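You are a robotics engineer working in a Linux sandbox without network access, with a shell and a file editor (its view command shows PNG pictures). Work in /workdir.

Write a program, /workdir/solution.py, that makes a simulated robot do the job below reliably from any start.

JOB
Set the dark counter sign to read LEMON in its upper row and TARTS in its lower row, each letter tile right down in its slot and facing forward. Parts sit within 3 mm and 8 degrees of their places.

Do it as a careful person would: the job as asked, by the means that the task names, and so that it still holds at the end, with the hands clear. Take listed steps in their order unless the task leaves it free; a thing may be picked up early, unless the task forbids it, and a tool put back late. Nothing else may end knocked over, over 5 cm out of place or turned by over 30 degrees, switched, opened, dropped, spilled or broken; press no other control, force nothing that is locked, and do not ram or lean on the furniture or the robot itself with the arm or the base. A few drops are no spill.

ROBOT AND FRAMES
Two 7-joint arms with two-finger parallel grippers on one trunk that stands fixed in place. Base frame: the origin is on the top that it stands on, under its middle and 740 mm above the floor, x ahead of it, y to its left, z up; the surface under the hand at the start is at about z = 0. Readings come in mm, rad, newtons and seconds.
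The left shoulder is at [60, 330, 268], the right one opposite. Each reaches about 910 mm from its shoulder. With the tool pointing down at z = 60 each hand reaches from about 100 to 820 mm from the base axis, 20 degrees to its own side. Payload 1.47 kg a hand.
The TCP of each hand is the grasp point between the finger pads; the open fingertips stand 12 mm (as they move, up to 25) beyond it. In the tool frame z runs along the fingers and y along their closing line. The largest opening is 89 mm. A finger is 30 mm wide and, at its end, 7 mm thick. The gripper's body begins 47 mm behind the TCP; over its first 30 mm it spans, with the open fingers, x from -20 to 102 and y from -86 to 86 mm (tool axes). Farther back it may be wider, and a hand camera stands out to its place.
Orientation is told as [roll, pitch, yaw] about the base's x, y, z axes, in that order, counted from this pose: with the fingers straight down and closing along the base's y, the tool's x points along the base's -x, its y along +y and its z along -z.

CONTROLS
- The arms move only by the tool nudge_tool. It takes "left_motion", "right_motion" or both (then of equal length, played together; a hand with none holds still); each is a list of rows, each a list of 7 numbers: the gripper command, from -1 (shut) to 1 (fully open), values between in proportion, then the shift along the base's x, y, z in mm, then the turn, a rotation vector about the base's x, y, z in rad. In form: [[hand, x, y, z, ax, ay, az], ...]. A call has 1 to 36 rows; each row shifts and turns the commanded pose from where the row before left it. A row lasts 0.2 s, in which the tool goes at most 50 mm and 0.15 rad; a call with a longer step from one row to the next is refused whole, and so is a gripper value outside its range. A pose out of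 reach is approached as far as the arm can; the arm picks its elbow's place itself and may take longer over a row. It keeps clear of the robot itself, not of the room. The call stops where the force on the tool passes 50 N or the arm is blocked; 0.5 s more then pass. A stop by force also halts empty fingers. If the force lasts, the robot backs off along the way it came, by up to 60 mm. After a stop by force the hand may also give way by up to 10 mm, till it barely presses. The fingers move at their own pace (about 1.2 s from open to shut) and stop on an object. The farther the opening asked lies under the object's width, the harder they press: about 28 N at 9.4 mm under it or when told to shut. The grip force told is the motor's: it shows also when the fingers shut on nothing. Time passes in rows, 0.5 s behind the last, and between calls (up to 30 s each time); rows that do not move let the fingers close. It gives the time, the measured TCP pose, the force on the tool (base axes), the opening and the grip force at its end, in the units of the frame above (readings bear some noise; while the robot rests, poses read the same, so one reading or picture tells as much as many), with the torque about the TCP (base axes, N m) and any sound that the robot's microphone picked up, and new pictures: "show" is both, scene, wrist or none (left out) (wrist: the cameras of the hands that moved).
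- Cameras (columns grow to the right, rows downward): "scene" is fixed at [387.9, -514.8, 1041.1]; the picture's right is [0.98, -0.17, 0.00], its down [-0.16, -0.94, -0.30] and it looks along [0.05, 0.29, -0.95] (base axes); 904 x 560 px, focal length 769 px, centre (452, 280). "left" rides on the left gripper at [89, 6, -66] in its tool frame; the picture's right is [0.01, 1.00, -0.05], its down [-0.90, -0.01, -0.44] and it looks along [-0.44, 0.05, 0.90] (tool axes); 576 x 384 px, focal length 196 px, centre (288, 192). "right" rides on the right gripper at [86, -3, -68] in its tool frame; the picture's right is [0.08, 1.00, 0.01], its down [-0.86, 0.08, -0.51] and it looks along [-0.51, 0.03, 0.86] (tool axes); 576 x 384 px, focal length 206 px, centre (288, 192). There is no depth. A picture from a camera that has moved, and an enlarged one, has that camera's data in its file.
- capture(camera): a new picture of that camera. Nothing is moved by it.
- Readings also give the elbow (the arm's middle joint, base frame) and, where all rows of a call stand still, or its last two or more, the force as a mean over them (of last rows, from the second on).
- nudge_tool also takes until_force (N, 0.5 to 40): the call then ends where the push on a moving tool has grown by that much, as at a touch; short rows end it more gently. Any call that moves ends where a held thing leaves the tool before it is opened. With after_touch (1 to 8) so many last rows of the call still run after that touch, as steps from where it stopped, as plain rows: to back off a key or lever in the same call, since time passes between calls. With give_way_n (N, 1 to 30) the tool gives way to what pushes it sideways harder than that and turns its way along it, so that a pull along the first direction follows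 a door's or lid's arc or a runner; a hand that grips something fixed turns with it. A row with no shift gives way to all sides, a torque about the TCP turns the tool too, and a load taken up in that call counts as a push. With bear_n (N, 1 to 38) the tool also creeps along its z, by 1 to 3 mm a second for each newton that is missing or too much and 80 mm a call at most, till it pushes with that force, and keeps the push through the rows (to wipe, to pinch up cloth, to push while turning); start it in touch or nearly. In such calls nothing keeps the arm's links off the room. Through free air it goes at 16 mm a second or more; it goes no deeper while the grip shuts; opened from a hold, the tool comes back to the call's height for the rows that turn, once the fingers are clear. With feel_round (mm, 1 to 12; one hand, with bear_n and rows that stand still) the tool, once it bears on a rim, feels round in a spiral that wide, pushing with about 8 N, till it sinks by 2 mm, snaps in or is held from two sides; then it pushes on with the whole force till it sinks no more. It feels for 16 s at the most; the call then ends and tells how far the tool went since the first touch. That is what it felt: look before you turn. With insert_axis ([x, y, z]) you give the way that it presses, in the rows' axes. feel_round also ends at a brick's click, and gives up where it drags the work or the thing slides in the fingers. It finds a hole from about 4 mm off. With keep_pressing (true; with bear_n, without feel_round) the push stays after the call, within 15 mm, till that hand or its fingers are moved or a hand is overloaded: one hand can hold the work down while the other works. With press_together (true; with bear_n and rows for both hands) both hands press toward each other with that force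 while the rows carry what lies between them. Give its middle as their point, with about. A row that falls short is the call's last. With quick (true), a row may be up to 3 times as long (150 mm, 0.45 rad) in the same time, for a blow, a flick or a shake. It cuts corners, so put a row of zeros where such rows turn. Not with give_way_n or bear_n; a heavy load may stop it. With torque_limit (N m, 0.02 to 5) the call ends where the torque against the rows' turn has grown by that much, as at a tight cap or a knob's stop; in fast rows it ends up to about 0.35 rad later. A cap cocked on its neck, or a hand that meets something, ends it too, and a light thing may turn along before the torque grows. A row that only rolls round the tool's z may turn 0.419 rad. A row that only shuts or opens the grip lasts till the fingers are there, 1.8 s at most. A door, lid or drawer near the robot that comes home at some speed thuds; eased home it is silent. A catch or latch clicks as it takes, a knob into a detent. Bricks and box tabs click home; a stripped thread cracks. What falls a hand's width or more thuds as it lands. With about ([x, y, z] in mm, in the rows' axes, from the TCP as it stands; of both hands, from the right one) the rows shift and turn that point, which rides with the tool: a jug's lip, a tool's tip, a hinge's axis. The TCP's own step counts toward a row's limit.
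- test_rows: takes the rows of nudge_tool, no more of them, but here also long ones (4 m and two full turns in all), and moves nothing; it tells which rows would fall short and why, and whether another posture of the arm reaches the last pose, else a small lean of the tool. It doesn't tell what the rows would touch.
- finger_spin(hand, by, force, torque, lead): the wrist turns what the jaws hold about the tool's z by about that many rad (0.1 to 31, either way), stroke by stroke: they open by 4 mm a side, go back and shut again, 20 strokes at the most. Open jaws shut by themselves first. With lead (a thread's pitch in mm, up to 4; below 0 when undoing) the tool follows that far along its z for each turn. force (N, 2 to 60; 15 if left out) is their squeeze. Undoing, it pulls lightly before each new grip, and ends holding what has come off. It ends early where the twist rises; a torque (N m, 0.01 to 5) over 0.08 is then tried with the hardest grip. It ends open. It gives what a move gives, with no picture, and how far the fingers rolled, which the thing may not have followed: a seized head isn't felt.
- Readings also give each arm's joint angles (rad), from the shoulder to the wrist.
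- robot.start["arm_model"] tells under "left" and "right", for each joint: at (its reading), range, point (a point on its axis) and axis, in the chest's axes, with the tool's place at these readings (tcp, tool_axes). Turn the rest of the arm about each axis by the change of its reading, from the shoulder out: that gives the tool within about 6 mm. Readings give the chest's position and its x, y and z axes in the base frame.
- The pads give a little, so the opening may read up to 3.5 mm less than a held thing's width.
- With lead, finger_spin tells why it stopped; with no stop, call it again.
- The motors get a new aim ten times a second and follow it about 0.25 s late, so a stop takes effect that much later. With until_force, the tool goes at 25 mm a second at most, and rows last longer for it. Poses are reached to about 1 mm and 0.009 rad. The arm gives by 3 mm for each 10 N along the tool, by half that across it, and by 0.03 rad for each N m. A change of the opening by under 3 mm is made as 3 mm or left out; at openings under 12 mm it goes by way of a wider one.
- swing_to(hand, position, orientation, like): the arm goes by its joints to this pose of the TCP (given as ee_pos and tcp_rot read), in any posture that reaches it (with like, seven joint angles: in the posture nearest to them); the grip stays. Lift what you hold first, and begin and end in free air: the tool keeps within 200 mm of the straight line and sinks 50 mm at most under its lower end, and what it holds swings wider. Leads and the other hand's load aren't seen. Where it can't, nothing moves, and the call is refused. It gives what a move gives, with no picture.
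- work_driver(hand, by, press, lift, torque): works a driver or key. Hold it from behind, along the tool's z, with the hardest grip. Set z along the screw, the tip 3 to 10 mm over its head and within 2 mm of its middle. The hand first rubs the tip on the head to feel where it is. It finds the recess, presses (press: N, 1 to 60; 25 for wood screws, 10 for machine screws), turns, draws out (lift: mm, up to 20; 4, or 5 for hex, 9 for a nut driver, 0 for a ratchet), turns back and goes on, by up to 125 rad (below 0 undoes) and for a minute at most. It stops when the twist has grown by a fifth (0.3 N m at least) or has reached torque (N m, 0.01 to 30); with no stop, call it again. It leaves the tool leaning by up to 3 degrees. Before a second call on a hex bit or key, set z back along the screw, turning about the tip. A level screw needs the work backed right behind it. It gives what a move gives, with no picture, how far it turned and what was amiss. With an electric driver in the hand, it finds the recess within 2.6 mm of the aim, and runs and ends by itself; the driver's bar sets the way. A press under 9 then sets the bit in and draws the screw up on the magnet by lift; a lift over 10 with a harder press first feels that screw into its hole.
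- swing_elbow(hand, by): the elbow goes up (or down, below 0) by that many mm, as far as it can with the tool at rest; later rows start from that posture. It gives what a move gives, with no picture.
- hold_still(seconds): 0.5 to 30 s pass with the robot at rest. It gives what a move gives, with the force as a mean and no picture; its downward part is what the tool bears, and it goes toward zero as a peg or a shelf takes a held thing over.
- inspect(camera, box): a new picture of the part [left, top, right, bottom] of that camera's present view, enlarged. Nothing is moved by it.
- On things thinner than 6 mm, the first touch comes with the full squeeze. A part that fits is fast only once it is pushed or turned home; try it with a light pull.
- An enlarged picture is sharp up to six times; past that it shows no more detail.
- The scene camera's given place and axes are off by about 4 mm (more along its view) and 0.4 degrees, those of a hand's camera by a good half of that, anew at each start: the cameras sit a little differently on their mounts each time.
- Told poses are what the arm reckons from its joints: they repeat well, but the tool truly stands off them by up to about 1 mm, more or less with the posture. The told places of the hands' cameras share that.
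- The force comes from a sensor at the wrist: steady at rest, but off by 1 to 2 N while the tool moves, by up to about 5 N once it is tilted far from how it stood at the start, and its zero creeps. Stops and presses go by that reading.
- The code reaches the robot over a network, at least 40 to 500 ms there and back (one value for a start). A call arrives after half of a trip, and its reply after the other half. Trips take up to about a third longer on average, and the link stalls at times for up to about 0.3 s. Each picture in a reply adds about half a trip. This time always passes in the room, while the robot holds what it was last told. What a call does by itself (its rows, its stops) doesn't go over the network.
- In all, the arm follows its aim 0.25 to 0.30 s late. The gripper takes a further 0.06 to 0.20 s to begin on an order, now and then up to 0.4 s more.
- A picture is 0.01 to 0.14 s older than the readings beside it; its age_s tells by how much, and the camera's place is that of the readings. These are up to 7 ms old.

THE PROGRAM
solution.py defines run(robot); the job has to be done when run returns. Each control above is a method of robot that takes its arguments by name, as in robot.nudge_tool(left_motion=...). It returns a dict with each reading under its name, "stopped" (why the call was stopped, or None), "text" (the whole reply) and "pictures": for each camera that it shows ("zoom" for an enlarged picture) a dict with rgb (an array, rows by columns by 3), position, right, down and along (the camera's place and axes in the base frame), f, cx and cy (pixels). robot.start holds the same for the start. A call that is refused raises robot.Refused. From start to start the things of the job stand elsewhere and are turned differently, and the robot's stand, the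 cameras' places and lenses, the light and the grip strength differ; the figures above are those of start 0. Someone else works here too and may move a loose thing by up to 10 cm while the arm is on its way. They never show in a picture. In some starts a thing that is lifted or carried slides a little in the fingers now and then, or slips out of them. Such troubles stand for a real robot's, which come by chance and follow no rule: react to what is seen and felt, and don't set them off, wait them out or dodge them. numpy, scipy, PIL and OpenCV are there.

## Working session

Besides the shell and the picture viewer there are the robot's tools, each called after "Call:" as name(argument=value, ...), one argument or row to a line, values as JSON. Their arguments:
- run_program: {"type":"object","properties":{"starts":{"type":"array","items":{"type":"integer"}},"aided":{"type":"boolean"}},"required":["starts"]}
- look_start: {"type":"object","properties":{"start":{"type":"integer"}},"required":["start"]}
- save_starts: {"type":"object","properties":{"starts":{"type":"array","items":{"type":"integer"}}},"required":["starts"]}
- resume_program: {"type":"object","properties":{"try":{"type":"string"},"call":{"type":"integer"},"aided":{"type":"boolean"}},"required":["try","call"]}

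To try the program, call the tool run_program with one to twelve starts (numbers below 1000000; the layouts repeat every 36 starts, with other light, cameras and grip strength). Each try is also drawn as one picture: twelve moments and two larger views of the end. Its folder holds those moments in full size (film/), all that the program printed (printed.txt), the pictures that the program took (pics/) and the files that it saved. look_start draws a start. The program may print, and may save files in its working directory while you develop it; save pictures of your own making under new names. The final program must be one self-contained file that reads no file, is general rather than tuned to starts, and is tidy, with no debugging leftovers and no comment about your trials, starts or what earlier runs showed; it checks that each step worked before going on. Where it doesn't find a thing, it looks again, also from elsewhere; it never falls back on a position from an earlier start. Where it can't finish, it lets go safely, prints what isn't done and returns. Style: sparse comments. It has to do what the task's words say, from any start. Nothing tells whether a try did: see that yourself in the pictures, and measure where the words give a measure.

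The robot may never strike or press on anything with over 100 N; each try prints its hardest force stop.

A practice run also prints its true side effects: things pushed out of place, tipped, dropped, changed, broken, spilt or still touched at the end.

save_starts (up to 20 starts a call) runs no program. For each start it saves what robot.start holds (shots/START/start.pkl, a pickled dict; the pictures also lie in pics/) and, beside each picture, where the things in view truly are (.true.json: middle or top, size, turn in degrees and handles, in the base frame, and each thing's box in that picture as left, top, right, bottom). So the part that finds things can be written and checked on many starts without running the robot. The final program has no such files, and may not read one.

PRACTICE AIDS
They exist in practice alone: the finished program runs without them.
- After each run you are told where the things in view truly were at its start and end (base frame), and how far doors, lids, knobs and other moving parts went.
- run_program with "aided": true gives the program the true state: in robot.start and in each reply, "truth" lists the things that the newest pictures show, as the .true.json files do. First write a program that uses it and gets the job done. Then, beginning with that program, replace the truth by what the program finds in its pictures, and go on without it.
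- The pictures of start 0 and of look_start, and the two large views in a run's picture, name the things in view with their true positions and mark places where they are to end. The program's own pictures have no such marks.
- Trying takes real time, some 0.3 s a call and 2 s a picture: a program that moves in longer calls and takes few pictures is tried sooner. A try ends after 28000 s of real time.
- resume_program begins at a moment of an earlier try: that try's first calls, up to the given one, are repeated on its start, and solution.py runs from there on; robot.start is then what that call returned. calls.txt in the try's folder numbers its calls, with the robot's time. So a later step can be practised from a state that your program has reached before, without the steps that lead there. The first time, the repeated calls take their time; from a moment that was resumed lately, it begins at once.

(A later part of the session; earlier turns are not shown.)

```bash
cd /workdir && ls && wc -l src/* && cat src/j_job.py
```

```text
build.sh
col.py
dry.py
ed.py
exp
faces.pkl
lib.py
mk_glyphs.py
mont.py
o1.txt
o2.txt
ov.py
pics
rec.py
runs
shots
solution.py
src
src_bak1
start0
t_a.py
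t_calls.py
t_card.py
t_col.py
t_eval.py
t_fing.py
t_geo.py
t_grip.py
t_lay.py
t_mat.py
t_plan.py
t_scene.py
t_sec.py
t_sec2.py
t_shape.py
t_show.py
t_wall.py
truth.py
view
   122 src/a_geometry.py
   169 src/b_arm.py
   202 src/c_view.py
   245 src/d_fit.py
   281 src/e_things.py
   389 src/f_rig.py
   279 src/g_scene.py
   255 src/h_look.py
   167 src/i_plan.py
   297 src/j_job.py
  2406 total


# ---------------------------------------------------------------- the job

UPRIGHT = RESTS[:1]
LYING = RESTS[1:3] + tuple((axes @ FLIP[:3, :3], height) for axes, height in RESTS[1:3])
PATIENCE = 10  # setbacks in a row after which the robot gives up


def lane_part(work, lane, start, end):
    """Tool poses along the lane from one height above the grasp to another."""
    ends = np.vstack([0 * Z, lane.bends])
    between = sorted((z for z in ends[:, 2] if min(start, end) < z < max(start, end)), reverse=bool(start > end))
    return [shifted(work, [np.interp(z, ends[:, 2], column) for column in ends.T]) for z in (*between, end)]


def as_held(tile):
    """The held tile's turn and height when the hand points down and all but touches the counter."""
    depth = max(tile.bounds(0)[:, 2].max(), tip_reach(tile.span(Y)) + 3)
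    return [(TOOL_DOWN @ tile.pose[:3, :3], (depth - tile.pose[2, 3]) / tile.scale)]


def letter_for(seat):
    return WORDS[seat.row][seat.column]


def is_set(tile):
    return bool(tile and tile.in_sign() and not tile.proud and tile.letter == letter_for(tile.seat)
                and angle_between(tile.pose, tile.seat.pose) < 0.1)


class Setter:
    def __init__(self, robot):
        self.scene = Scene()
        self.rig = Rig(robot, self.scene)
        self.scout, self.planner = Scout(self.rig, self.scene), Planner(self.rig, self.scene)
        self.mapped, self.thorough, self.urgencies, self.finished = False, False, {}, set()

    def empty_seats(self):
        return [seat for seat in self.scene.sign.seats() if not self.scene.tile_in(seat)]

    def pairs(self):
        """The empty seats, each with a tile for it or None."""
        free, pairs = [tile for tile in self.scene.tiles if not tile.in_sign()], []
        for seat in self.empty_seats():
            tile = min((t for t in free if t.letter == letter_for(seat)), key=lambda t: bool(t.seat), default=None)
            free = [t for t in free if t is not tile]
            pairs.append((seat, tile))
        return pairs

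    def holds(self, hand, span):
        return span - 4.5 < self.rig.width(hand) < span + 2

    def check_hold(self, hand):
        if not self.holds(hand, self.rig.held[hand].span(Y)):
            self.rig.held[hand] = None
            raise Surprise("the tile has left the fingers")

    def leave(self, hand, work, lane):
        rig = self.rig
        height, top = (rig.aim[hand] - work)[2, 3], lane.bends[-1, 2]
        if rig.line(hand, *lane_part(work, lane, height, top)):
            rig.move(hand, *lane_part(work, lane, (rig.aim[hand] - work)[2, 3], top))
            raise Surprise("the way up was interrupted")

    def pick(self, tile, move):
        rig, scout, (hand, grasp, lane, *_) = self.rig, self.scout, move
        tile.tries.append((hand, grasp))
        rig.go(hand, lane.joints[-1], [lane.joints])
        rig.set_grip(hand, grasp.span + PLAY)
        scout.confirm(tile, scout.glance(hand, tile))
        work = tile.pose @ grasp.pose
        hover = tile.bounds(0)[:, 2].max() + 8 - apply(work, finger_balls(grasp.span)[:, :3])[:, 2].min()
        try:
            rig.creep(hand, *lane_part(work, lane, np.inf, hover))
            scout.confirm(tile, rig.close_up(hand, tile.bounds(25)))
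            work = tile.pose @ grasp.pose
            rig.creep(hand, *lane_part(work, lane, hover, hover - 3), *lane_part(work, lane, hover - 3, 0))
            missed, free = (inverse(rig.tool(hand)) @ work)[:3, 3] * (X + Z), rig.load(hand)
            rig.set_grip(hand, 0)
            DEBUG.append(("width", round(rig.width(hand) - grasp.span, 1), rig.now[f"{hand}_contact_force"], rig.now[f"{hand}_grasp_force"]))
            if not self.holds(hand, grasp.span):
                rig.set_grip(hand, grasp.span + PLAY)
                raise Surprise("the fingers did not close squarely on the tile")
            if tile.seat and rig.is_caught(hand, free):
                rig.line(hand, work)
                rig.set_grip(hand, grasp.span + PLAY)
                raise Trouble("the tile does not come out of its block")
            self.scene.tiles.remove(tile)
            rig.held[hand], tile.pose, tile.seat, tile.views = tile, shifted(inverse(grasp.pose), missed), None, []
        finally:
            self.leave(hand, work, lane)

    def bring(self, hand, goals):
        """Carries the held tile over a goal, or else over a free place; gives that goal and the lane down to it."""
        rig, planner, tile = self.rig, self.planner, self.rig.held[hand]
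        for _ in range(5):
            choices = (goals, *(planner.resting_places(tile, rests) for rests in (UPRIGHT, LYING, as_held(tile))))
            found = next(filter(None, (planner.delivery(hand, choice) for choice in choices)), None)
            if not found:
                raise Surprise("there is no place to put the tile down")
            (goal, lane), planned = found, tile.pose
            rig.go(hand, lane.joints[-1], [lane.joints])
            self.check_hold(hand)
            if not self.scout.see_grip(hand) and goal.seat:
                goals = []
            elif tile.offset(planned) < 3:
                break
        return goal, lane

    def put(self, hand, goals):
        rig, scout, tile = self.rig, self.scout, self.rig.held[hand]
        goal, lane = self.bring(hand, goals if tile.misses < 2 else [])
        view = scout.glance(hand, tile.placed(goal.pose))
        if goal.seat:
            scout.confirm_rack(goal.seat.rack, view)
        place, planned = goal.seat or goal, tile.pose
        work = place.pose @ inverse(tile.pose)
        try:
            rig.creep(hand, *lane_part(work, lane, np.inf, LIFT + 8))
            self.check_hold(hand)
            scout.see_grip(hand)
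            if tile.offset(planned) > 4 + 10 * tile.misses:
                tile.misses += 0.5
                raise Trouble("the tile has slid in the fingers")
            if goal.seat:
                scout.confirm_rack(goal.seat.rack, rig.close_up(hand, tile.placed(place.pose).bounds(35)))
            work = place.pose @ inverse(tile.pose)
            rig.creep(hand, *lane_part(work, lane, LIFT + 8, LIFT - 2))
            free = rig.load(hand)
            rig.line(hand, shifted(work, -2 * Z), step=1.5, until_force=4.0)
            if goal.seat:
                self.insert(hand, work, free)
            self.check_hold(hand)
            rig.set_grip(hand, tile.span(Y) + PLAY)
            rig.back_off(hand, shifted(rig.aim[hand], 10 * Z))
            rig.held[hand], tile.pose, tile.seat = None, place.pose, goal.seat
            tile.tries, tile.looks, tile.misses, tile.proud = [], 0, 0, bool(goal.seat)
            self.scene.tiles.append(tile)
            tile.proud = tile.proud and not scout.sits_home(hand, tile)
        finally:
            self.leave(hand, work, lane)
        if not goal.seat:
            scout.confirm(tile, rig.close_up(hand, tile.bounds(40)))

    def insert(self, hand, work, free):
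        """Pushes the held tile, which touches the mouth of its tight slot, home."""
        rig, touch = self.rig, self.rig.tool(hand)
        DEBUG.append(("touch", (rig.tool(hand) - work)[:3, 3].round(1), rig.now[f"{hand}_contact_force"], rig.now["time_s"]))
        rig.held[hand].misses += 1
        if (touch - work)[2, 3] > SLOT_DEPTH + 3.5:
            raise Trouble("the tile touches too early")
        found = rig.feel_down(hand, 10.0)
        DEBUG.append(("feel", (rig.tool(hand) - work)[:3, 3].round(1), rig.now["time_s"], (rig.now["stopped"] or "")[30:90]))
        self.check_hold(hand)
        if not (found or (touch - rig.tool(hand))[2, 3] > 3 or rig.is_caught(hand, free)):
            rig.back_off(hand, shifted(touch, 8 * Z))
            raise Trouble("the tile does not find its slot")
        entered = rig.tool(hand)
        rig.bear(hand, np.r_[entered[:2, 3], work[2, 3] - 2], free + 17)
        rig.line(hand, shifted(entered, (rig.tool(hand) - entered)[2, 3] * Z))

    def press(self, tile):
        """Rocks and presses a tile home with the fingertips, which also measures its height."""
        rig, scout = self.rig, self.scout
        move = self.planner.pressing(tile)
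        if not move:
            raise Surprise("a tile cannot be reached to press it down")
        hand, grasp, lane, *_ = move
        tile.tries.append((hand, grasp))
        rig.go(hand, lane.joints[-1], [lane.joints])
        scout.confirm_rack(tile.seat.rack, scout.glance(hand, tile))
        rig.set_grip(hand, 0)
        work = tile.pose @ grasp.pose
        top = work[:3, 3] - STANDOFF * Z
        try:
            rig.creep(hand, *lane_part(work, lane, np.inf, LIFT - 4))
            free = rig.load(hand)
            rig.line(hand, shifted(work, -(STANDOFF + 4) * Z), step=1.5, until_force=4.0)
            for aside in (0, 3, -3, 0):
                rig.bear(hand, top + aside * tile.pose[:3, 0] - 4 * Z, free + (25 if len(tile.tries) < 2 else 34))
                height = rig.tool(hand)[2, 3] - top[2]
                DEBUG.append(("press", round(height, 1)))
                if height < 1.3:
                    break
            rig.back_off(hand, shifted(work, (height + 6) * Z))
        finally:
            self.leave(hand, work, lane)
        rig.set_grip(hand, NARROW)
        if abs(height) > 2.5:
            raise Surprise("a tile does not stand at its height in the sign")
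        tile.proud = False

    def carry(self, tile, goals):
        """Moves the tile to one of the goals, if one grasp can do that."""
        move = self.planner.transfer(tile, goals)
        if move:
            print("carry", tile.letter, tile.pose[:3, 3].round(), move.hand, round(move.cost, 1), move.grasp.pose[:3, 2].round(1), move.goal.pose[:3, 3].round(), self.rig.now["time_s"])
            self.pick(tile, move)
            self.put(move.hand, [move.goal])
        return bool(move)

    def set_aside(self, tile):
        """Stands the tile, or else lays it, where it can be read and grasped afresh."""
        tile.relays += 1
        return tile.relays <= 6 and any(self.carry(tile, self.planner.resting_places(tile, rests)) for rests in (UPRIGHT, LYING))

    def goals_for(self, tile):
        return [Goal(seat.pose, seat, 0) for seat in self.empty_seats() if letter_for(seat) == tile.letter]

    def urgency(self, seat, tile):
        """Awkward moves come first, while the slots beside them are empty; then the lower row."""
        if seat not in self.urgencies:
            move = self.planner.transfer(tile, [Goal(seat.pose, seat, 0)])
            self.urgencies[seat] = (move.cost if move else 9) + 0.5 * seat.row
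        return self.urgencies[seat]

    def advance(self):
        """Makes one move toward the finished sign."""
        self.scout.read_tiles(lambda: all(tile for _, tile in self.pairs()))
        pairs = self.pairs()
        missing = "".join(letter_for(seat) for seat, tile in pairs if not tile)
        unread = [tile for tile in self.scene.tiles if missing and not tile.letter and not tile.seat]
        if not pairs or any(self.set_aside(tile) for tile in unread):
            return
        for seat, tile in sorted((pair for pair in pairs if pair[1]), key=lambda pair: -self.urgency(*pair)):
            if self.carry(tile, [Goal(seat.pose, seat, 0)]) or self.set_aside(tile):
                return
        self.thorough = True
        raise Surprise(f"no tile is found for {missing}" if missing else "no grasp is found for the remaining tiles")

    def proofread(self):
        """Reads the sign afresh; a face that cannot be seen keeps the letter read before."""
        tiles = {tile: tile.letter for tile in self.scene.tiles if tile.in_sign()}
        for tile in tiles:
            tile.letter, tile.looks, tile.views = None, 3, []
        try:
            self.scout.read_tiles(lambda: False, tiles)
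        finally:
            DEBUG.append(("proofread", "".join(tile.letter or "?" for tile in tiles)))
            for tile, letter in tiles.items():
                tile.letter = tile.letter or letter

    def step(self):
        """Does the next thing; whether all is done."""
        rig, scene = self.rig, self.scene
        loaded = [hand for hand in HANDS if rig.held[hand]]
        for hand in loaded:
            self.check_hold(hand)
        if not self.mapped:
            self.scout.survey(self.thorough)
            self.mapped, self.urgencies = True, {}
            print("surveyed", len(self.scene.tiles), self.rig.now["time_s"])
        elif loaded:
            self.put(loaded[0], self.goals_for(rig.held[loaded[0]]))
        elif proud := [tile for tile in scene.tiles if tile.proud]:
            self.press(proud[0])
        elif self.empty_seats():
            self.advance()
        else:
            self.proofread()
            return not self.empty_seats()
        return False

    def work(self):
        self.scout.look_round()
        setbacks, record, done = 0, 0, False
        while not done and setbacks < PATIENCE:
            try:
                done = self.step()
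                self.finished = {tile.seat[1:] for tile in self.scene.tiles if is_set(tile)}
                if len(self.finished) > record:
                    setbacks, record = 0, len(self.finished)
            except Trouble as trouble:
                print(f"Trying again: {trouble}")
                setbacks += 1
                if isinstance(trouble, Surprise) or setbacks % 3 == 0:
                    self.mapped = False

    def withdraw(self):
        """Puts down what is still held, and lifts both hands clear."""
        for hand in HANDS:
            try:
                if self.rig.held[hand]:
                    self.put(hand, [])
                self.rig.rise(hand, TALL)
            except Trouble as trouble:
                print(f"The {hand} hand could not withdraw: {trouble}")


def run(robot):
    setter = Setter(robot)
    setter.work()
    setter.withdraw()
    left = [f"{letter} (letter {column + 1} of {word})" for row, word in enumerate(WORDS)
            for column, letter in enumerate(word) if (row, column) not in setter.finished]
    print(f"Not set: {', '.join(left)}." if left else f"The sign reads {' '.join(WORDS)}.")
```

```bash
cd /workdir && cat src/f_rig.py src/h_look.py
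```

```text
# ---------------------------------------------------------------- moving the arms

TRAVEL_FLOOR, CEILING, ARM_GAP = 120.0, 850.0, 45.0
SWING_LEAN = -0.8  # with the upper arm farther back, a swing may end in another posture
JOINT_SWEEP = np.array([600.0, 650, 500, 550, 300, 280, 120])
STIFFNESS = 2.0  # N per mm by which the arm gives
NO_BALLS = np.zeros((0, 4))


def other(hand):
    return HANDS[1 - HANDS.index(hand)]


def joint_distance(a, b):
    return norm((a - b) * JOINT_SWEEP)


def joint_line(a, b):
    return np.linspace(a, b, 2 + int(joint_distance(a, b) / 18))


def along_path(path):
    return np.vstack([joint_line(a, b) for a, b in zip(path, path[1:])])


def ball_gaps(a, a_radii, b, b_radii):
    """Least gap between two batches of balls."""
    squares = np.sum(a * a, -1)[..., None] + np.sum(b * b, -1)[..., None, :] - 2 * a @ np.swapaxes(b, -1, -2)
    return (np.sqrt(np.maximum(squares, 0)) - a_radii[:, None] - b_radii).min((-1, -2))


class Rig:
    """The robot with its readings, its cameras and collision-free motion."""

    def __init__(self, robot, scene):
        self.robot, self.scene, self.now = robot, scene, robot.start
        self.random = np.random.default_rng(0)
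        self.arms = {h: Arm(robot.start["arm_model"][h], robot.start["chest position"]) for h in HANDS}
        self.aim = {h: self.tool(h) for h in HANDS}
        self.grip = {h: FULL_OPEN for h in HANDS}
        self.held = dict.fromkeys(HANDS)  # tiles, posed in the tool's frame
        self.cameras = {name: Camera(name, p, self.aim.get(name)) for name, p in robot.start["pictures"].items()}
        self.palm = {h: palm_balls(self.cameras[h].mount[:3, 3]) for h in HANDS}
        self.body = scene.body = trunk_solids() + self.arms["left"].base + self.arms["right"].base

    def joints(self, hand):
        return np.array(self.now[f"{hand}_joint angles"], float)

    def tool(self, hand):
        axes = Rotation.from_euler("xyz", self.now[f"{hand}_tcp_rot"]).as_matrix() @ TOOL_DOWN
        return frame(self.now[f"{hand}_ee_pos"], axes)

    def width(self, hand):
        return float(np.clip(self.now[f"{hand}_width"], 0, FULL_OPEN))

    def carried(self, hand):
        """The held tile as it hangs in the room."""
        return self.held[hand].placed(self.tool(hand) @ self.held[hand].pose)

    def rough_balls(self, hand, q=None):
        tile = self.held[hand]
        load = np.c_[apply(tile.pose, [0 * Z, -26 * Z]), (29, 16)] if tile else NO_BALLS
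        on_tool = np.vstack([self.palm[hand], rough_finger_balls(self.width(hand)), load])
        return self.arms[hand].balls(self.joints(hand) if q is None else q, on_tool)

    def view(self, name, picture):
        solids, balls = self.body, []
        for hand in HANDS:
            solids = solids + hand_solids(self.tool(hand), self.width(hand))
            solids += self.carried(hand).solids() if self.held[hand] else []
            centres, radii = self.arms[hand].balls(self.joints(hand), NO_BALLS if hand == name else self.palm[hand])
            balls.append(np.c_[centres[0], radii])
        return View(self.cameras[name], picture, solids, np.vstack(balls), self.scene)

    def photo(self, name):
        return self.view(name, self.robot.capture(camera=name)["pictures"][name])

    def close_up(self, hand, points):
        """An enlarged picture of the part of the hand camera's view that holds the points."""
        camera = self.cameras[hand]
        local = apply(inverse(self.tool(hand) @ camera.mount @ camera.correction()), points)
        pixels = np.clip(camera.centre + camera.f * local[:, :2] / np.maximum(local[:, 2:], 1), 0, camera.size)
        half = camera.size / 2 * np.clip(np.max((np.ptp(pixels, axis=0) + 4) / camera.size), 1 / 6, 1)
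        middle = np.clip((pixels.min(0) + pixels.max(0)) / 2, half, camera.size - half)
        part = [int(round(v)) for v in (*(middle - half), *(middle + half))]
        return self.view(hand, self.robot.inspect(camera=hand, box=part)["pictures"]["zoom"])

    def _robot_room(self, hand, centres, radii, margin):
        """Room left to the wall, the trunk, both arms' bases and the arm's own upper links."""
        link = np.r_[LINK_BALLS[:, 0], np.full(len(radii) - len(LINK_BALLS), 7)]
        wall = self.scene.counter.from_wall(centres) - radii - np.where(link <= 2, 8, 22)
        moving, outer, inner = link >= 3, link >= 5, link <= 2
        body = distance_to(self.body, centres[:, moving]) - radii[moving]
        shoulder = norm(centres[:, moving] - self.arms[other(hand)].shoulder) - 60 - radii[moving]
        own = ball_gaps(centres[:, outer], radii[outer], centres[:, inner], radii[inner])
        hand_balls, forearm = link == 7, (link == 3) | (link == 4)
        folded = ball_gaps(centres[:, hand_balls], radii[hand_balls], centres[:, forearm], radii[forearm])
        return np.minimum(wall[:, 2:].min(1), np.min([body.min(1), shoulder.min(1), own, folded], 0) - margin)

    def travel_room(self, hand, q):
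        """Room to spare, in mm, for passing through these postures above all the low things."""
        centres, radii = self.rough_balls(hand, q)
        floor = np.minimum(centres[..., 2] - TRAVEL_FLOOR, CEILING - centres[..., 2]) - radii
        things = distance_to(self.scene.tall_solids(), centres[:, 8:]) - radii[8:] - 18
        lean = 200 * (np.atleast_2d(q)[:, 1] - SWING_LEAN)
        room = np.min([floor.min(1), things.min(1), lean, self._robot_room(hand, centres, radii, 16)], 0)
        return np.minimum(room, self.scene.counter.inset(centres[:, -1]) - 60) if self.held[hand] else room

    def work_room(self, hand, q, solids):
        """Room to spare for the links and the palm during slow work near the things."""
        centres, radii = self.arms[hand].balls(q, self.palm[hand])
        gaps = np.minimum(distance_to(solids, centres[:, 8:]), centres[:, 8:, 2] - self.scene.level) - radii[8:]
        return np.minimum(gaps.min(1) - 5, self._robot_room(hand, centres, radii, 6))

    def arm_gap(self, hand, q, other_q=None):
        return ball_gaps(*self.rough_balls(hand, q), *self.rough_balls(other(hand), other_q)) - ARM_GAP

    def plan_path(self, hand, goal, room):
        start = self.joints(hand)
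        ends = np.array([start, goal])
        lacks = np.minimum(room(ends), 0) - 2
        if lacks[1] < -20:
            return None

        def free(a, b):
            q = joint_line(a, b)
            eased = np.min([lack * ramp(joint_distance(q, end), 200, 60) for end, lack in zip(ends, lacks)], 0)
            return np.all(room(q) >= eased)

        if free(start, goal):
            return [start, goal]
        arm = self.arms[hand]
        trees = [[[start]], [[goal]]]
        for attempt in range(700):
            grown = attempt % 2
            if attempt < 6:
                raised = shifted(arm.pose(ends[grown]), Z * 60 * (1 + attempt // 2))
                wish = arm.follow(raised, ends[grown])[0][0]
            else:
                spread = min(0.25 + attempt / 200, 1.2)
                wish = start + self.random.random(7) * (goal - start) + self.random.normal(0, spread, 7)
            wish = np.clip(wish, arm.limits[:, 0] + 0.1, arm.limits[:, 1] - 0.1)
            branch = min(trees[grown], key=lambda b: joint_distance(b[-1], wish))
            node = branch[-1] + (wish - branch[-1]) * min(1, 350 / max(joint_distance(branch[-1], wish), 1))
            if not free(branch[-1], node):
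                continue
            trees[grown].append(branch + [node])
            for facing in sorted(trees[1 - grown], key=lambda b: joint_distance(b[-1], node))[:2]:
                if free(node, facing[-1]):
                    path = trees[grown][-1] + facing[::-1]
                    return self._shortened(path[::-1] if grown else path, free)
        return None

    @staticmethod
    def _shortened(path, free):
        short, at = [path[0]], 0
        while at < len(path) - 1:
            at = next(k for k in range(len(path) - 1, at, -1) if k == at + 1 or free(path[at], path[k]))
            short.append(path[at])
        return short

    def _swing(self, hand, a, b):
        """Goes from a to b by the joints, in parts that stay near the straight line and that the arm accepts."""
        track = self.arms[hand].pose(np.linspace(a, b, 9))
        places = track[:, :3, 3]
        direct = (norm(places - np.linspace(places[0], places[-1], 9)).max() < 130
                  and places[:, 2].min() > places[[0, -1], 2].min() - 25)
        if direct:
            angles = Rotation.from_matrix(track[-1, :3, :3] @ TOOL_DOWN).as_euler("xyz")
            try:
                self.now = self.robot.swing_to(hand=hand, position=places[-1].tolist(), orientation=angles.tolist(),
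                                               like=b.tolist())
            except self.robot.Refused as refusal:
                if joint_distance(a, b) < 60:
                    raise Trouble(f"a swing was refused: {refusal}") from None
                direct = False
        if not direct:
            self._run_path(hand, [a, (a + b) / 2, b])
            return
        self.aim[hand] = self.tool(hand) if self.now["stopped"] else track[-1]
        if self.now["stopped"]:
            raise Surprise(f"a swing ended early: {self.now['stopped']}")
        if norm(self.rough_balls(hand)[0] - self.rough_balls(hand, b)[0]).max() > 60:
            raise Trouble("the arm took another posture")

    def _run_path(self, hand, path):
        for a, b in zip(path, path[1:]):
            if joint_distance(a, b) > 3:
                self._swing(hand, a, b)

    def go(self, hand, goal, then=(), alone=False):
        """Travels to a posture; the other arm first makes way for that and for the postures to follow."""
        then = np.vstack([goal, *then])
        idle = other(hand)
        path = self.plan_path(hand, goal, lambda q: self.travel_room(hand, q))
        if path is None:
            raise Trouble("no free way for the arm")
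        if self.arm_gap(hand, np.vstack([along_path(path)[1:], then])).min() < 0:
            if alone:
                raise Trouble("the other arm is too near")
            if not self.make_way(idle, np.vstack([along_path(path)[1::2], then])):
                if self.arm_gap(hand, then).min() < 0 and not self.make_way(idle, then):
                    raise Trouble("the other arm cannot make way")
                path = self._path_past_arm(hand, goal)
                if path is None:
                    raise Trouble("no free way past the other arm")
        self._run_path(hand, path)

    def _path_past_arm(self, hand, goal):
        return self.plan_path(hand, goal, lambda q: np.minimum(self.travel_room(hand, q), self.arm_gap(hand, q)))

    def make_way(self, hand, needed):
        """Parks this arm clear of the other arm's needed postures."""
        arm, now = self.arms[hand], self.joints(hand)
        shapes = ((-0.45, 2.1), (-0.1, 1.75), (-0.75, 2.15), (-0.2, 1.2), (-0.75, 1.85), (-0.5, 1.55))
        rests = np.array([(heading, pitch, 0, elbow, 0, np.pi - pitch - elbow, 0)
                          for heading in np.arange(-2.8, 2.81, 0.2) for pitch, elbow in shapes])
        rests[:, 6] = np.clip(now[6], -2.5, 2.5)
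        rests = rests[np.minimum(self.travel_room(hand, rests), self.arm_gap(hand, rests)) > 0]
        centres, radii = self.rough_balls(other(hand), needed)
        gaps = np.array([ball_gaps(*self.rough_balls(hand, q), centres, radii).min() for q in rests])
        inward = -rests[:, 0] * np.sign(arm.shoulder[1])
        cost = 0.3 * joint_distance(rests, now) - 2 * np.minimum(gaps, 180) + 600 * ramp(inward, -1.0, 2.0)
        for k in [k for k in np.argsort(cost) if gaps[k] > ARM_GAP][:4]:
            path = self._path_past_arm(hand, rests[k])
            if path is not None:
                self._run_path(hand, path)
                return True
        return False

    def rows(self, hand, poses, step):
        rows, at = [], self.aim[hand]
        for T in poses:
            shift, spin = T[:3, 3] - at[:3, 3], turn_of(T[:3, :3] @ at[:3, :3].T)
            count = 1 + int(max(norm(shift) / step, norm(spin) / min(0.12, step / 60)))
            rows += [[float(v) for v in (2 * self.grip[hand] / FULL_OPEN - 1, *shift / count, *spin / count)]] * count
            at = T
        return rows

    def line(self, hand, *poses, step=16.0, **options):
        """Moves straight through the poses; gives the reason if it was stopped."""
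        rows = self.rows(hand, poses, step)
        for first in range(0, len(rows), 36):
            self.now = self.robot.nudge_tool(**{f"{hand}_motion": rows[first:first + 36]}, **options)
            if self.now["stopped"]:
                self.aim[hand] = self.tool(hand)
                return self.now["stopped"]
        self.aim[hand] = poses[-1]
        return "the arm fell short" if norm(self.tool(hand)[:3, 3] - poses[-1][:3, 3]) > 8 else None

    def move(self, hand, *poses, **options):
        if stopped := self.line(hand, *poses, **options):
            raise Surprise(f"a move ended early: {stopped}")

    def creep(self, hand, *poses):
        self.move(hand, *poses, step=5.0, until_force=7.0)

    def load(self, hand):
        return float(self.now[f"{hand}_contact_force"][2])

    def feel_down(self, hand, force):
        """Feels round for the hole under the held thing; whether it was felt to enter."""
        free = self.load(hand)
        self.now = self.robot.nudge_tool(**{f"{hand}_motion": self.rows(hand, [self.aim[hand]] * 3, 1)},
                                         bear_n=force, feel_round=3.5, insert_axis=[0, 0, -1])
        self.aim[hand] = shifted(self.tool(hand), (free - self.load(hand)) / STIFFNESS * Z)
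        return "sank" in (self.now["stopped"] or "")

    def bear(self, hand, place, force):
        """Presses down in small steps, steering for the place, until the tool is there or meets that force."""
        for _ in range(14):
            way = place - self.tool(hand)[:3, 3]
            last = way[2] > 0 or self.load(hand) > force
            shift = np.r_[np.clip(0.8 * way[:2], -2, 2), 0 if last else -2.4]
            self.line(hand, shifted(self.aim[hand], shift), step=1.3)
            DEBUG.append(("bear", (self.tool(hand)[:3, 3] - place).round(1), self.now[f"{hand}_contact_force"]))
            if last or self.now["stopped"]:
                break

    def is_caught(self, hand, free):
        """Lifts a little; whether more than the tile's weight hangs on the hand."""
        height = self.tool(hand)[2, 3]
        for _ in range(5):
            self.line(hand, shifted(self.aim[hand], 4 * Z), step=2.1)
            if self.load(hand) < free - 2.8:
                return True
            if self.tool(hand)[2, 3] > height + 3:
                break
        return False

    def back_off(self, hand, pose):
        """Goes to a pose just out of touch, where the arm is at its aim again."""
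        self.line(hand, pose, step=4.0)
        self.aim[hand] = self.tool(hand)
< truncated lines 297-367 >
...and whether they can be made."""
        arm, passed, possible = self.arms[hand], [], True
        for k in range(tools.shape[1]):
            before, (q, reached) = q, arm.follow(tools[:, k], q, rounds=12)
            possible = possible & reached & (arm.slack(q) > 0.05) & (np.abs(q - before).max(-1) < 0.6)
            passed.append(q)
        return np.stack(passed, 1), possible

    def rise(self, hand, height):
        """Brings all of the hand above the height: straight up if the arm can, else by a swing."""
        centres, radii = self.rough_balls(hand)
        lack = height - np.min(centres[0, len(LINK_BALLS):, 2] - radii[len(LINK_BALLS):])
        if lack <= 0:
            return
        tools = shifted(self.aim[hand], np.outer(np.linspace(0, lack, 6), Z))
        q, possible = self.trace(hand, self.joints(hand), tools[None])
        room = self.travel_room(hand, q[0])
        if possible[0] and room.min() > min(room[0], 0) - 5 and not self.line(hand, tools[-1], step=30):
            return
        eyes = self.eyes_over(tools[:, :3, 3], 250, height + 130, height + 160, 200)
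        _, q, cost = self.stations(hand, self.tools_at(hand, eyes, 0.2))
        if len(q):
            self.go(hand, q[cost.argmin()])


# ---------------------------------------------------------------- looking

NARROW = 23.5
CLEARLY = 3.0  # of a section's full rating of 4.7
SIGHT_WAYS = unit(np.array([(0, 0, 1), (0.7, 0, 1), (-0.7, 0, 1), (0, 0.7, 1), (0, -0.7, 1.0)]))


class Scout:
    """Moves the hands' cameras about and keeps the scene up to date."""

    def __init__(self, rig, scene):
        self.rig, self.scene, self.known, self.alarms = rig, scene, [], []
        self.room_views = [rig.view(name, picture) for name, picture in rig.robot.start["pictures"].items()]
        scene.counter = Counter(self.room_views)

    def learn_room(self, views):
        self.room_views += views
        for camera in self.rig.cameras.values():
            camera.learn_grey(self.room_views, self.scene.counter)
        self.scene.counter = Counter(self.room_views)

    def forget(self):
        """Lifts both hands above anything that may stand on the counter, and takes all of it as unknown."""
        scene = self.scene
        for hand in HANDS:
            self.rig.rise(hand, TALL + 24)
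        scene.tiles, scene.blocks, scene.sign, scene.card = [], [], None, None
        scene.clutter = [box(frame(), (-2000, -2000, -500), (2000, 2000, TALL))]

    def look_round(self):
        """Turns each hand on the spot, to be sure of the wall before the arms travel."""
        rig, views = self.rig, []
        self.forget()
        for hand in HANDS:
            try:
                rig.set_grip(hand, NARROW)
                way = -np.copysign(1.45, rig.joints(hand)[6])
                for _ in range(2):
                    rig.go(hand, rig.joints(hand) + way * np.eye(7)[6], alone=True)
                    views.append(rig.photo(hand))
            except Trouble as trouble:
                print(f"The {hand} hand cannot look round: {trouble}")
        self.learn_room(views)

    def sweep(self, views, thorough):
        """Adds wide pictures until each spot within reach was seen from several sides."""
        rig, scene = self.rig, self.scene
        circle = turn(np.outer(np.arange(14) * np.pi / 7, Z)) @ (95, 0, 20)
        spots = np.vstack([grid(np.arange(-300, 1000, 45), np.arange(-1100, 1100, 45), [20]), circle,
                           *(circle + arm.shoulder * (1, 1, 0) for arm in rig.arms.values())])
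        spots = spots[(scene.counter.inset(spots) > 40) & (norm(spots) < 900) & (distance_to(rig.body, spots) > 15)]

        def quality(eyes, seen):
            rays = eyes[:, None] - spots
            return ramp(unit(rays) @ SIGHT_WAYS.T, 0.75, 0.95) * (seen * np.minimum(1, 450 / norm(rays)) ** 2)[..., None]

        def gain(eyes, seen):
            return np.mean(np.exp(-have.sum(1)) - np.exp(-np.maximum(have, quality(eyes, seen)).sum(2)), 1)

        for _ in range(22):
            have = quality(np.array([v.eye for v in views]), np.array([v.worth(spots) > 0 for v in views])).max(0)
            hand, gained = rig.seek_view(HANDS, rig.eyes_over(spots, 60, 320, 400, 500), spots, gain)
            if hand is None:
                break
            views.append(rig.photo(hand))
            if gained < (0.005 if thorough else 0.015):
                break
        return views

    def survey(self, thorough):
        """Maps the counter afresh; tiles that have not moved keep their letters."""
        rig, scene = self.rig, self.scene
        self.known = scene.tiles or self.known
        self.forget()
        if scene.measured:
            scene.views = self.sweep([rig.photo(hand) for hand in HANDS], thorough)
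        else:
            scene.views = self.sweep([v for v in self.room_views if v.camera.name in HANDS], thorough)
            self.learn_room([v for v in scene.views if v not in self.room_views])
        scene.find_stands()
        if scene.sign and not scene.measured:
            self.calibrate()
            scene.find_stands()
        if scene.sign is None:
            raise Surprise("the sign is not to be seen")
        scene.find_tiles()
        scene.find_clutter()
        for k, tile in enumerate(scene.tiles):
            for old in self.known:
                if old.in_sign() and tile.in_sign() and old.seat[1:] == tile.seat[1:]:
                    old.pose, old.views = tile.pose @ inverse(old.seat.pose) @ old.pose, []
                if old.same_place(tile.pose) and bool(old.seat) == bool(tile.seat):
                    scene.tiles[k], old.seat, old.looks = old, tile.seat, 0
                    if old.seat:
                        old.reseat()

    def view_sign(self, hands, way):
        """A close-up of the sign from about that direction, or None."""
        rig, sign = self.rig, self.scene.sign
        points = sign.bounds(1)[1::2]

        def gain(eyes, seen):
            rays = eyes - sign.pose[:3, 3]
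            return np.exp(5 * (unit(rays) @ unit(way) - 1)) * np.minimum(1, 380 / norm(rays)) * seen.mean(1) ** 3

        hand, _ = rig.seek_view(hands, rig.eyes_over(points, 300, 300, 400), points, gain)
        return rig.close_up(hand, sign.bounds(15)) if hand else None

    def calibrate(self):
        """Measures the hand cameras' mounts, the counter's height and the set's size on the sign and the fingers."""
        rig, scene, sign = self.rig, self.scene, self.scene.sign
        views, fingers = [], []
        for hand, first in zip(HANDS, (0.5, -0.5)):
            for heading, width in zip(first + np.array([0, 2.1, 4.2]), (80, 50, NARROW)):
                views.append(self.view_sign([hand], np.array([np.cos(heading), np.sin(heading), 1.9])))
                rig.set_grip(hand, width)
                tips = apply(rig.tool(hand), grid((-5, 25), (-width / 2 - 22, width / 2 + 22), (-15, 30)))
                fingers.append(Fingers(rig.close_up(hand, tips), rig.width(hand)))
        views = [view for view in views if view]
        for pair in fingers[2::3]:
            pair.align_camera()
        unknowns = [freedom(sign, (10, 10, 5, 0, 0, 0.2)), resizing([sign], 0.04),
                    *(mounting(rig.cameras[hand]) for hand in HANDS), *map(wobble, views)]

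        def finger_outlines():
            return [Outline(pair.view, pair, behind_robot=False) for pair in fingers]

        fit(finger_outlines, unknowns, (2, 1.5, 1))
        outlines = fit(lambda: [Outline(v, sign, scene.solids(sign)) for v in views] + finger_outlines(), unknowns,
                       (6, 5, 4, 3, 2, 1.2, 0.8, 0.8))
        matches = [o.hits().mean() for o in outlines if o.thing is sign]
        print("calibrated", np.round([o.hits().mean() for o in outlines], 2), sign.pose[:3, 3].round(1), round(sign.scale * 242, 1))
        if len(matches) < 3 or np.percentile(matches, 25) < 0.6:
            for hand in HANDS:
                rig.cameras[hand].error = np.zeros(6)
            self.room_views = [v for v in self.room_views if v.camera.name not in HANDS] + list(map(rig.photo, HANDS))
            raise Surprise("the pictures of the sign do not agree")
        scene.level, scene.scale, scene.measured = sign.pose[2, 3], sign.scale, True

    def legibility(self, faces, eyes, seen):
        """For each eye and face (tile, side), how well it could be read; seen holds the faces' corners."""
        rays = eyes[:, None] - np.array([tile.pose[:3, 3] for tile, _ in faces])
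        slant = np.sum(unit(rays) * [side * tile.pose[:3, 1] for tile, side in faces], -1)
        whole = seen.reshape(len(eyes), len(faces), -1).all(2)
        return ramp(slant, 0.17, 0.45) * ramp(norm(rays), 650, 400) * ramp(unit(rays)[..., 2], 0.3, 0.55) * whole

    def read_tiles(self, enough, among=None):
        """Reads faces until enough() holds or no unread face can be seen."""
        rig, scene = self.rig, self.scene
        for _ in range(25):
            faces = [(tile, side) for tile in scene.tiles if not tile.letter and tile.looks < 5 and tile in (among or [tile])
                     for side in ((-1,) if tile.back_known else (-1, 1)) if side * tile.pose[2, 1] > -0.5]
            if enough() or not faces:
                return
            points = np.vstack([tile.face(side, (-11, 11), (-15, 15), 1.0) for tile, side in faces])
            hand, _ = rig.seek_view(HANDS, rig.eyes_over(points, 260, 230, 380), points,
                                    lambda eyes, seen: np.sum(self.legibility(faces, eyes, seen) ** 2, 1))
            if hand is None:
                return
            eye = (rig.tool(hand) @ rig.cameras[hand].mount)[:3, 3]
            seen = rig.in_sight(hand, rig.tool(hand), points) & ~hidden(eye, points, rig.body + scene.solids())
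            legible = self.legibility(faces, eye[None], seen)[0]
            for (tile, side), worth in zip(faces, legible):
                if worth > 0.6 * legible.max():
                    self.read_tile(tile, rig.close_up(hand, tile.bounds(14)))

    def read_tile(self, tile, view):
        scene = self.scene
        tile.looks += 1
        tile.views = tile.views[-2:] + [view]
        match, count = self.fit_tile(tile, tile.views)
        if match < (0.55 if tile.seat else 0.8) and count > 25:
            scene.tiles.remove(tile)
            rival = scene.tile_at(tile.pose[:3, 3], tile.views)
            better = self.fit_tile(rival, tile.views)[0] if rival else 0
            print("rival", tile.pose[:3, 3].round(), round(match, 2), round(better, 2), count)
            if better > match + 0.05:
                tile.pose, tile.seat, tile.back_known, match = rival.pose, None, False, better
            if match > 0.45 or len(tile.views) < 2:
                scene.tiles.append(tile)
        side = int(np.sign((view.eye - tile.pose[:3, 3]) @ tile.pose[:3, 1]))
        if match > 0.5 and view.shows(tile.face(side, (-10, 0, 10), (-13, 0, 13), 1.0), scene.solids(tile)).all():
            letter = read_face(view, tile, side)
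            if letter is not None:
                tile.pose = tile.pose @ FLIP if (side > 0) == bool(letter) else tile.pose
                tile.letter, tile.back_known = letter or None, True
        if tile.seat:
            tile.reseat()

    def fit_tile(self, tile, close_ups):
        """Fits the tile to its pictures; gives the tally for the last close-up."""
        others = self.scene.solids(tile)
        if tile.seat:
            views, unknowns = close_ups[-1:], [freedom(tile, (1, 1, 0.5, 0.01, 0.01, 0.02))]
        else:
            views = best_views(self.scene.views, tile.bounds(0), others, 3) + close_ups
            unknowns = [tile.freedom(), *map(wobble, close_ups)]
        outlines = fit(lambda: [Outline(view, tile, others) for view in views], unknowns, (4, 3, 2, 1.2, 0.8))
        return tally([o for o in outlines if o.view is close_ups[-1]])

    def glance(self, hand, tile):
        """A picture of the tile's surroundings, which must hold nothing new."""
        middle = tile.pose[:3, 3]
        view = self.rig.close_up(hand, middle + grid((-80, 80), (-80, 80), (-middle[2], 0)))
        area = self.scene.newcomers(view, middle)
        if area:
            print("newcomer", area)
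        if area > 250 and not any(norm(middle - place) < 20 for place in self.alarms):
            self.alarms.append(middle)
            raise Surprise("something new stands in the way")
        return view

    def confirm(self, tile, view):
        """Refines the tile's pose from a near picture, which must show it in its place unless that is hidden."""
        scene, reaches = self.scene, (5, 3, 2, 1.2, 0.8)
        if tile.seat:
            self.confirm_rack(tile.seat.rack, view)
            unknown, reaches = freedom(tile, (0.4, 0.4, 0, 0.01, 0.01, 0.02)), reaches[2:]
        else:
            unknown = tile.freedom() if tile.lies_level() else freedom(tile, (1, 1, 1, 0.03, 0.03, 0.03))
        before = tile.pose
        match, count = scene.refit(tile, [view], [unknown], reaches)
        DEBUG.append(("tile", round(match, 2), count, (tile.pose - before)[:3, 3].round(1), round(57.3 * angle_between(tile.pose, before), 1)))
        if count > 12 and (match < 0.55 or norm((tile.pose - before)[:3, 3]) > (3 if tile.seat else 8)):
            tile.pose, tile.letter, tile.back_known, tile.views = before, None, False, []
            raise Surprise("a tile is not seen where it should be")
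        if tile.seat or count <= 12:
            tile.pose = before

    def confirm_rack(self, rack, view):
        if not self.scene.refit_rack(rack, view, (5, 3, 2, 1.2, 0.8)):
            raise Surprise("a stand is not seen where it was")

    def see_grip(self, hand):
        """Measures how the held tile sits between the fingers; whether the picture shows it clearly."""
        rig, tile = self.rig, self.rig.held[hand]
        view = rig.close_up(hand, rig.carried(hand).bounds(18))
        rating, pose = Section(view, rig.tool(hand), tile, self.scene.solids()).find_held()
        DEBUG.append(("grip", round(rating, 2), (pose - tile.pose)[:3, 3].round(1), round(57.3 * angle_between(pose, tile.pose), 1)))
        if rating > CLEARLY and tile.offset(pose) > 1.2:
            tile.pose = pose
        return rating > CLEARLY

    def sits_home(self, hand, tile):
        """Whether the tile between the open fingers stands upright and right down in its slot."""
        view, tool = self.rig.close_up(hand, tile.bounds(30)), self.rig.tool(hand)
        self.confirm_rack(tile.seat.rack, view)
        tool = tool @ frame(Y * (inverse(tool) @ tile.pose)[:3, 3])
        rating, height, lean = Section(view, tool, tile.placed(inverse(tool) @ tile.pose), self.scene.solids(tile)).find_seated()
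        DEBUG.append(("sits", round(rating, 2), round(height, 1), round(57.3 * lean, 1)))
        if rating < CLEARLY - 0.5:
            raise Surprise("the tile is not seen in its slot")
        return height < 1.4 and abs(lean) < 0.045
```

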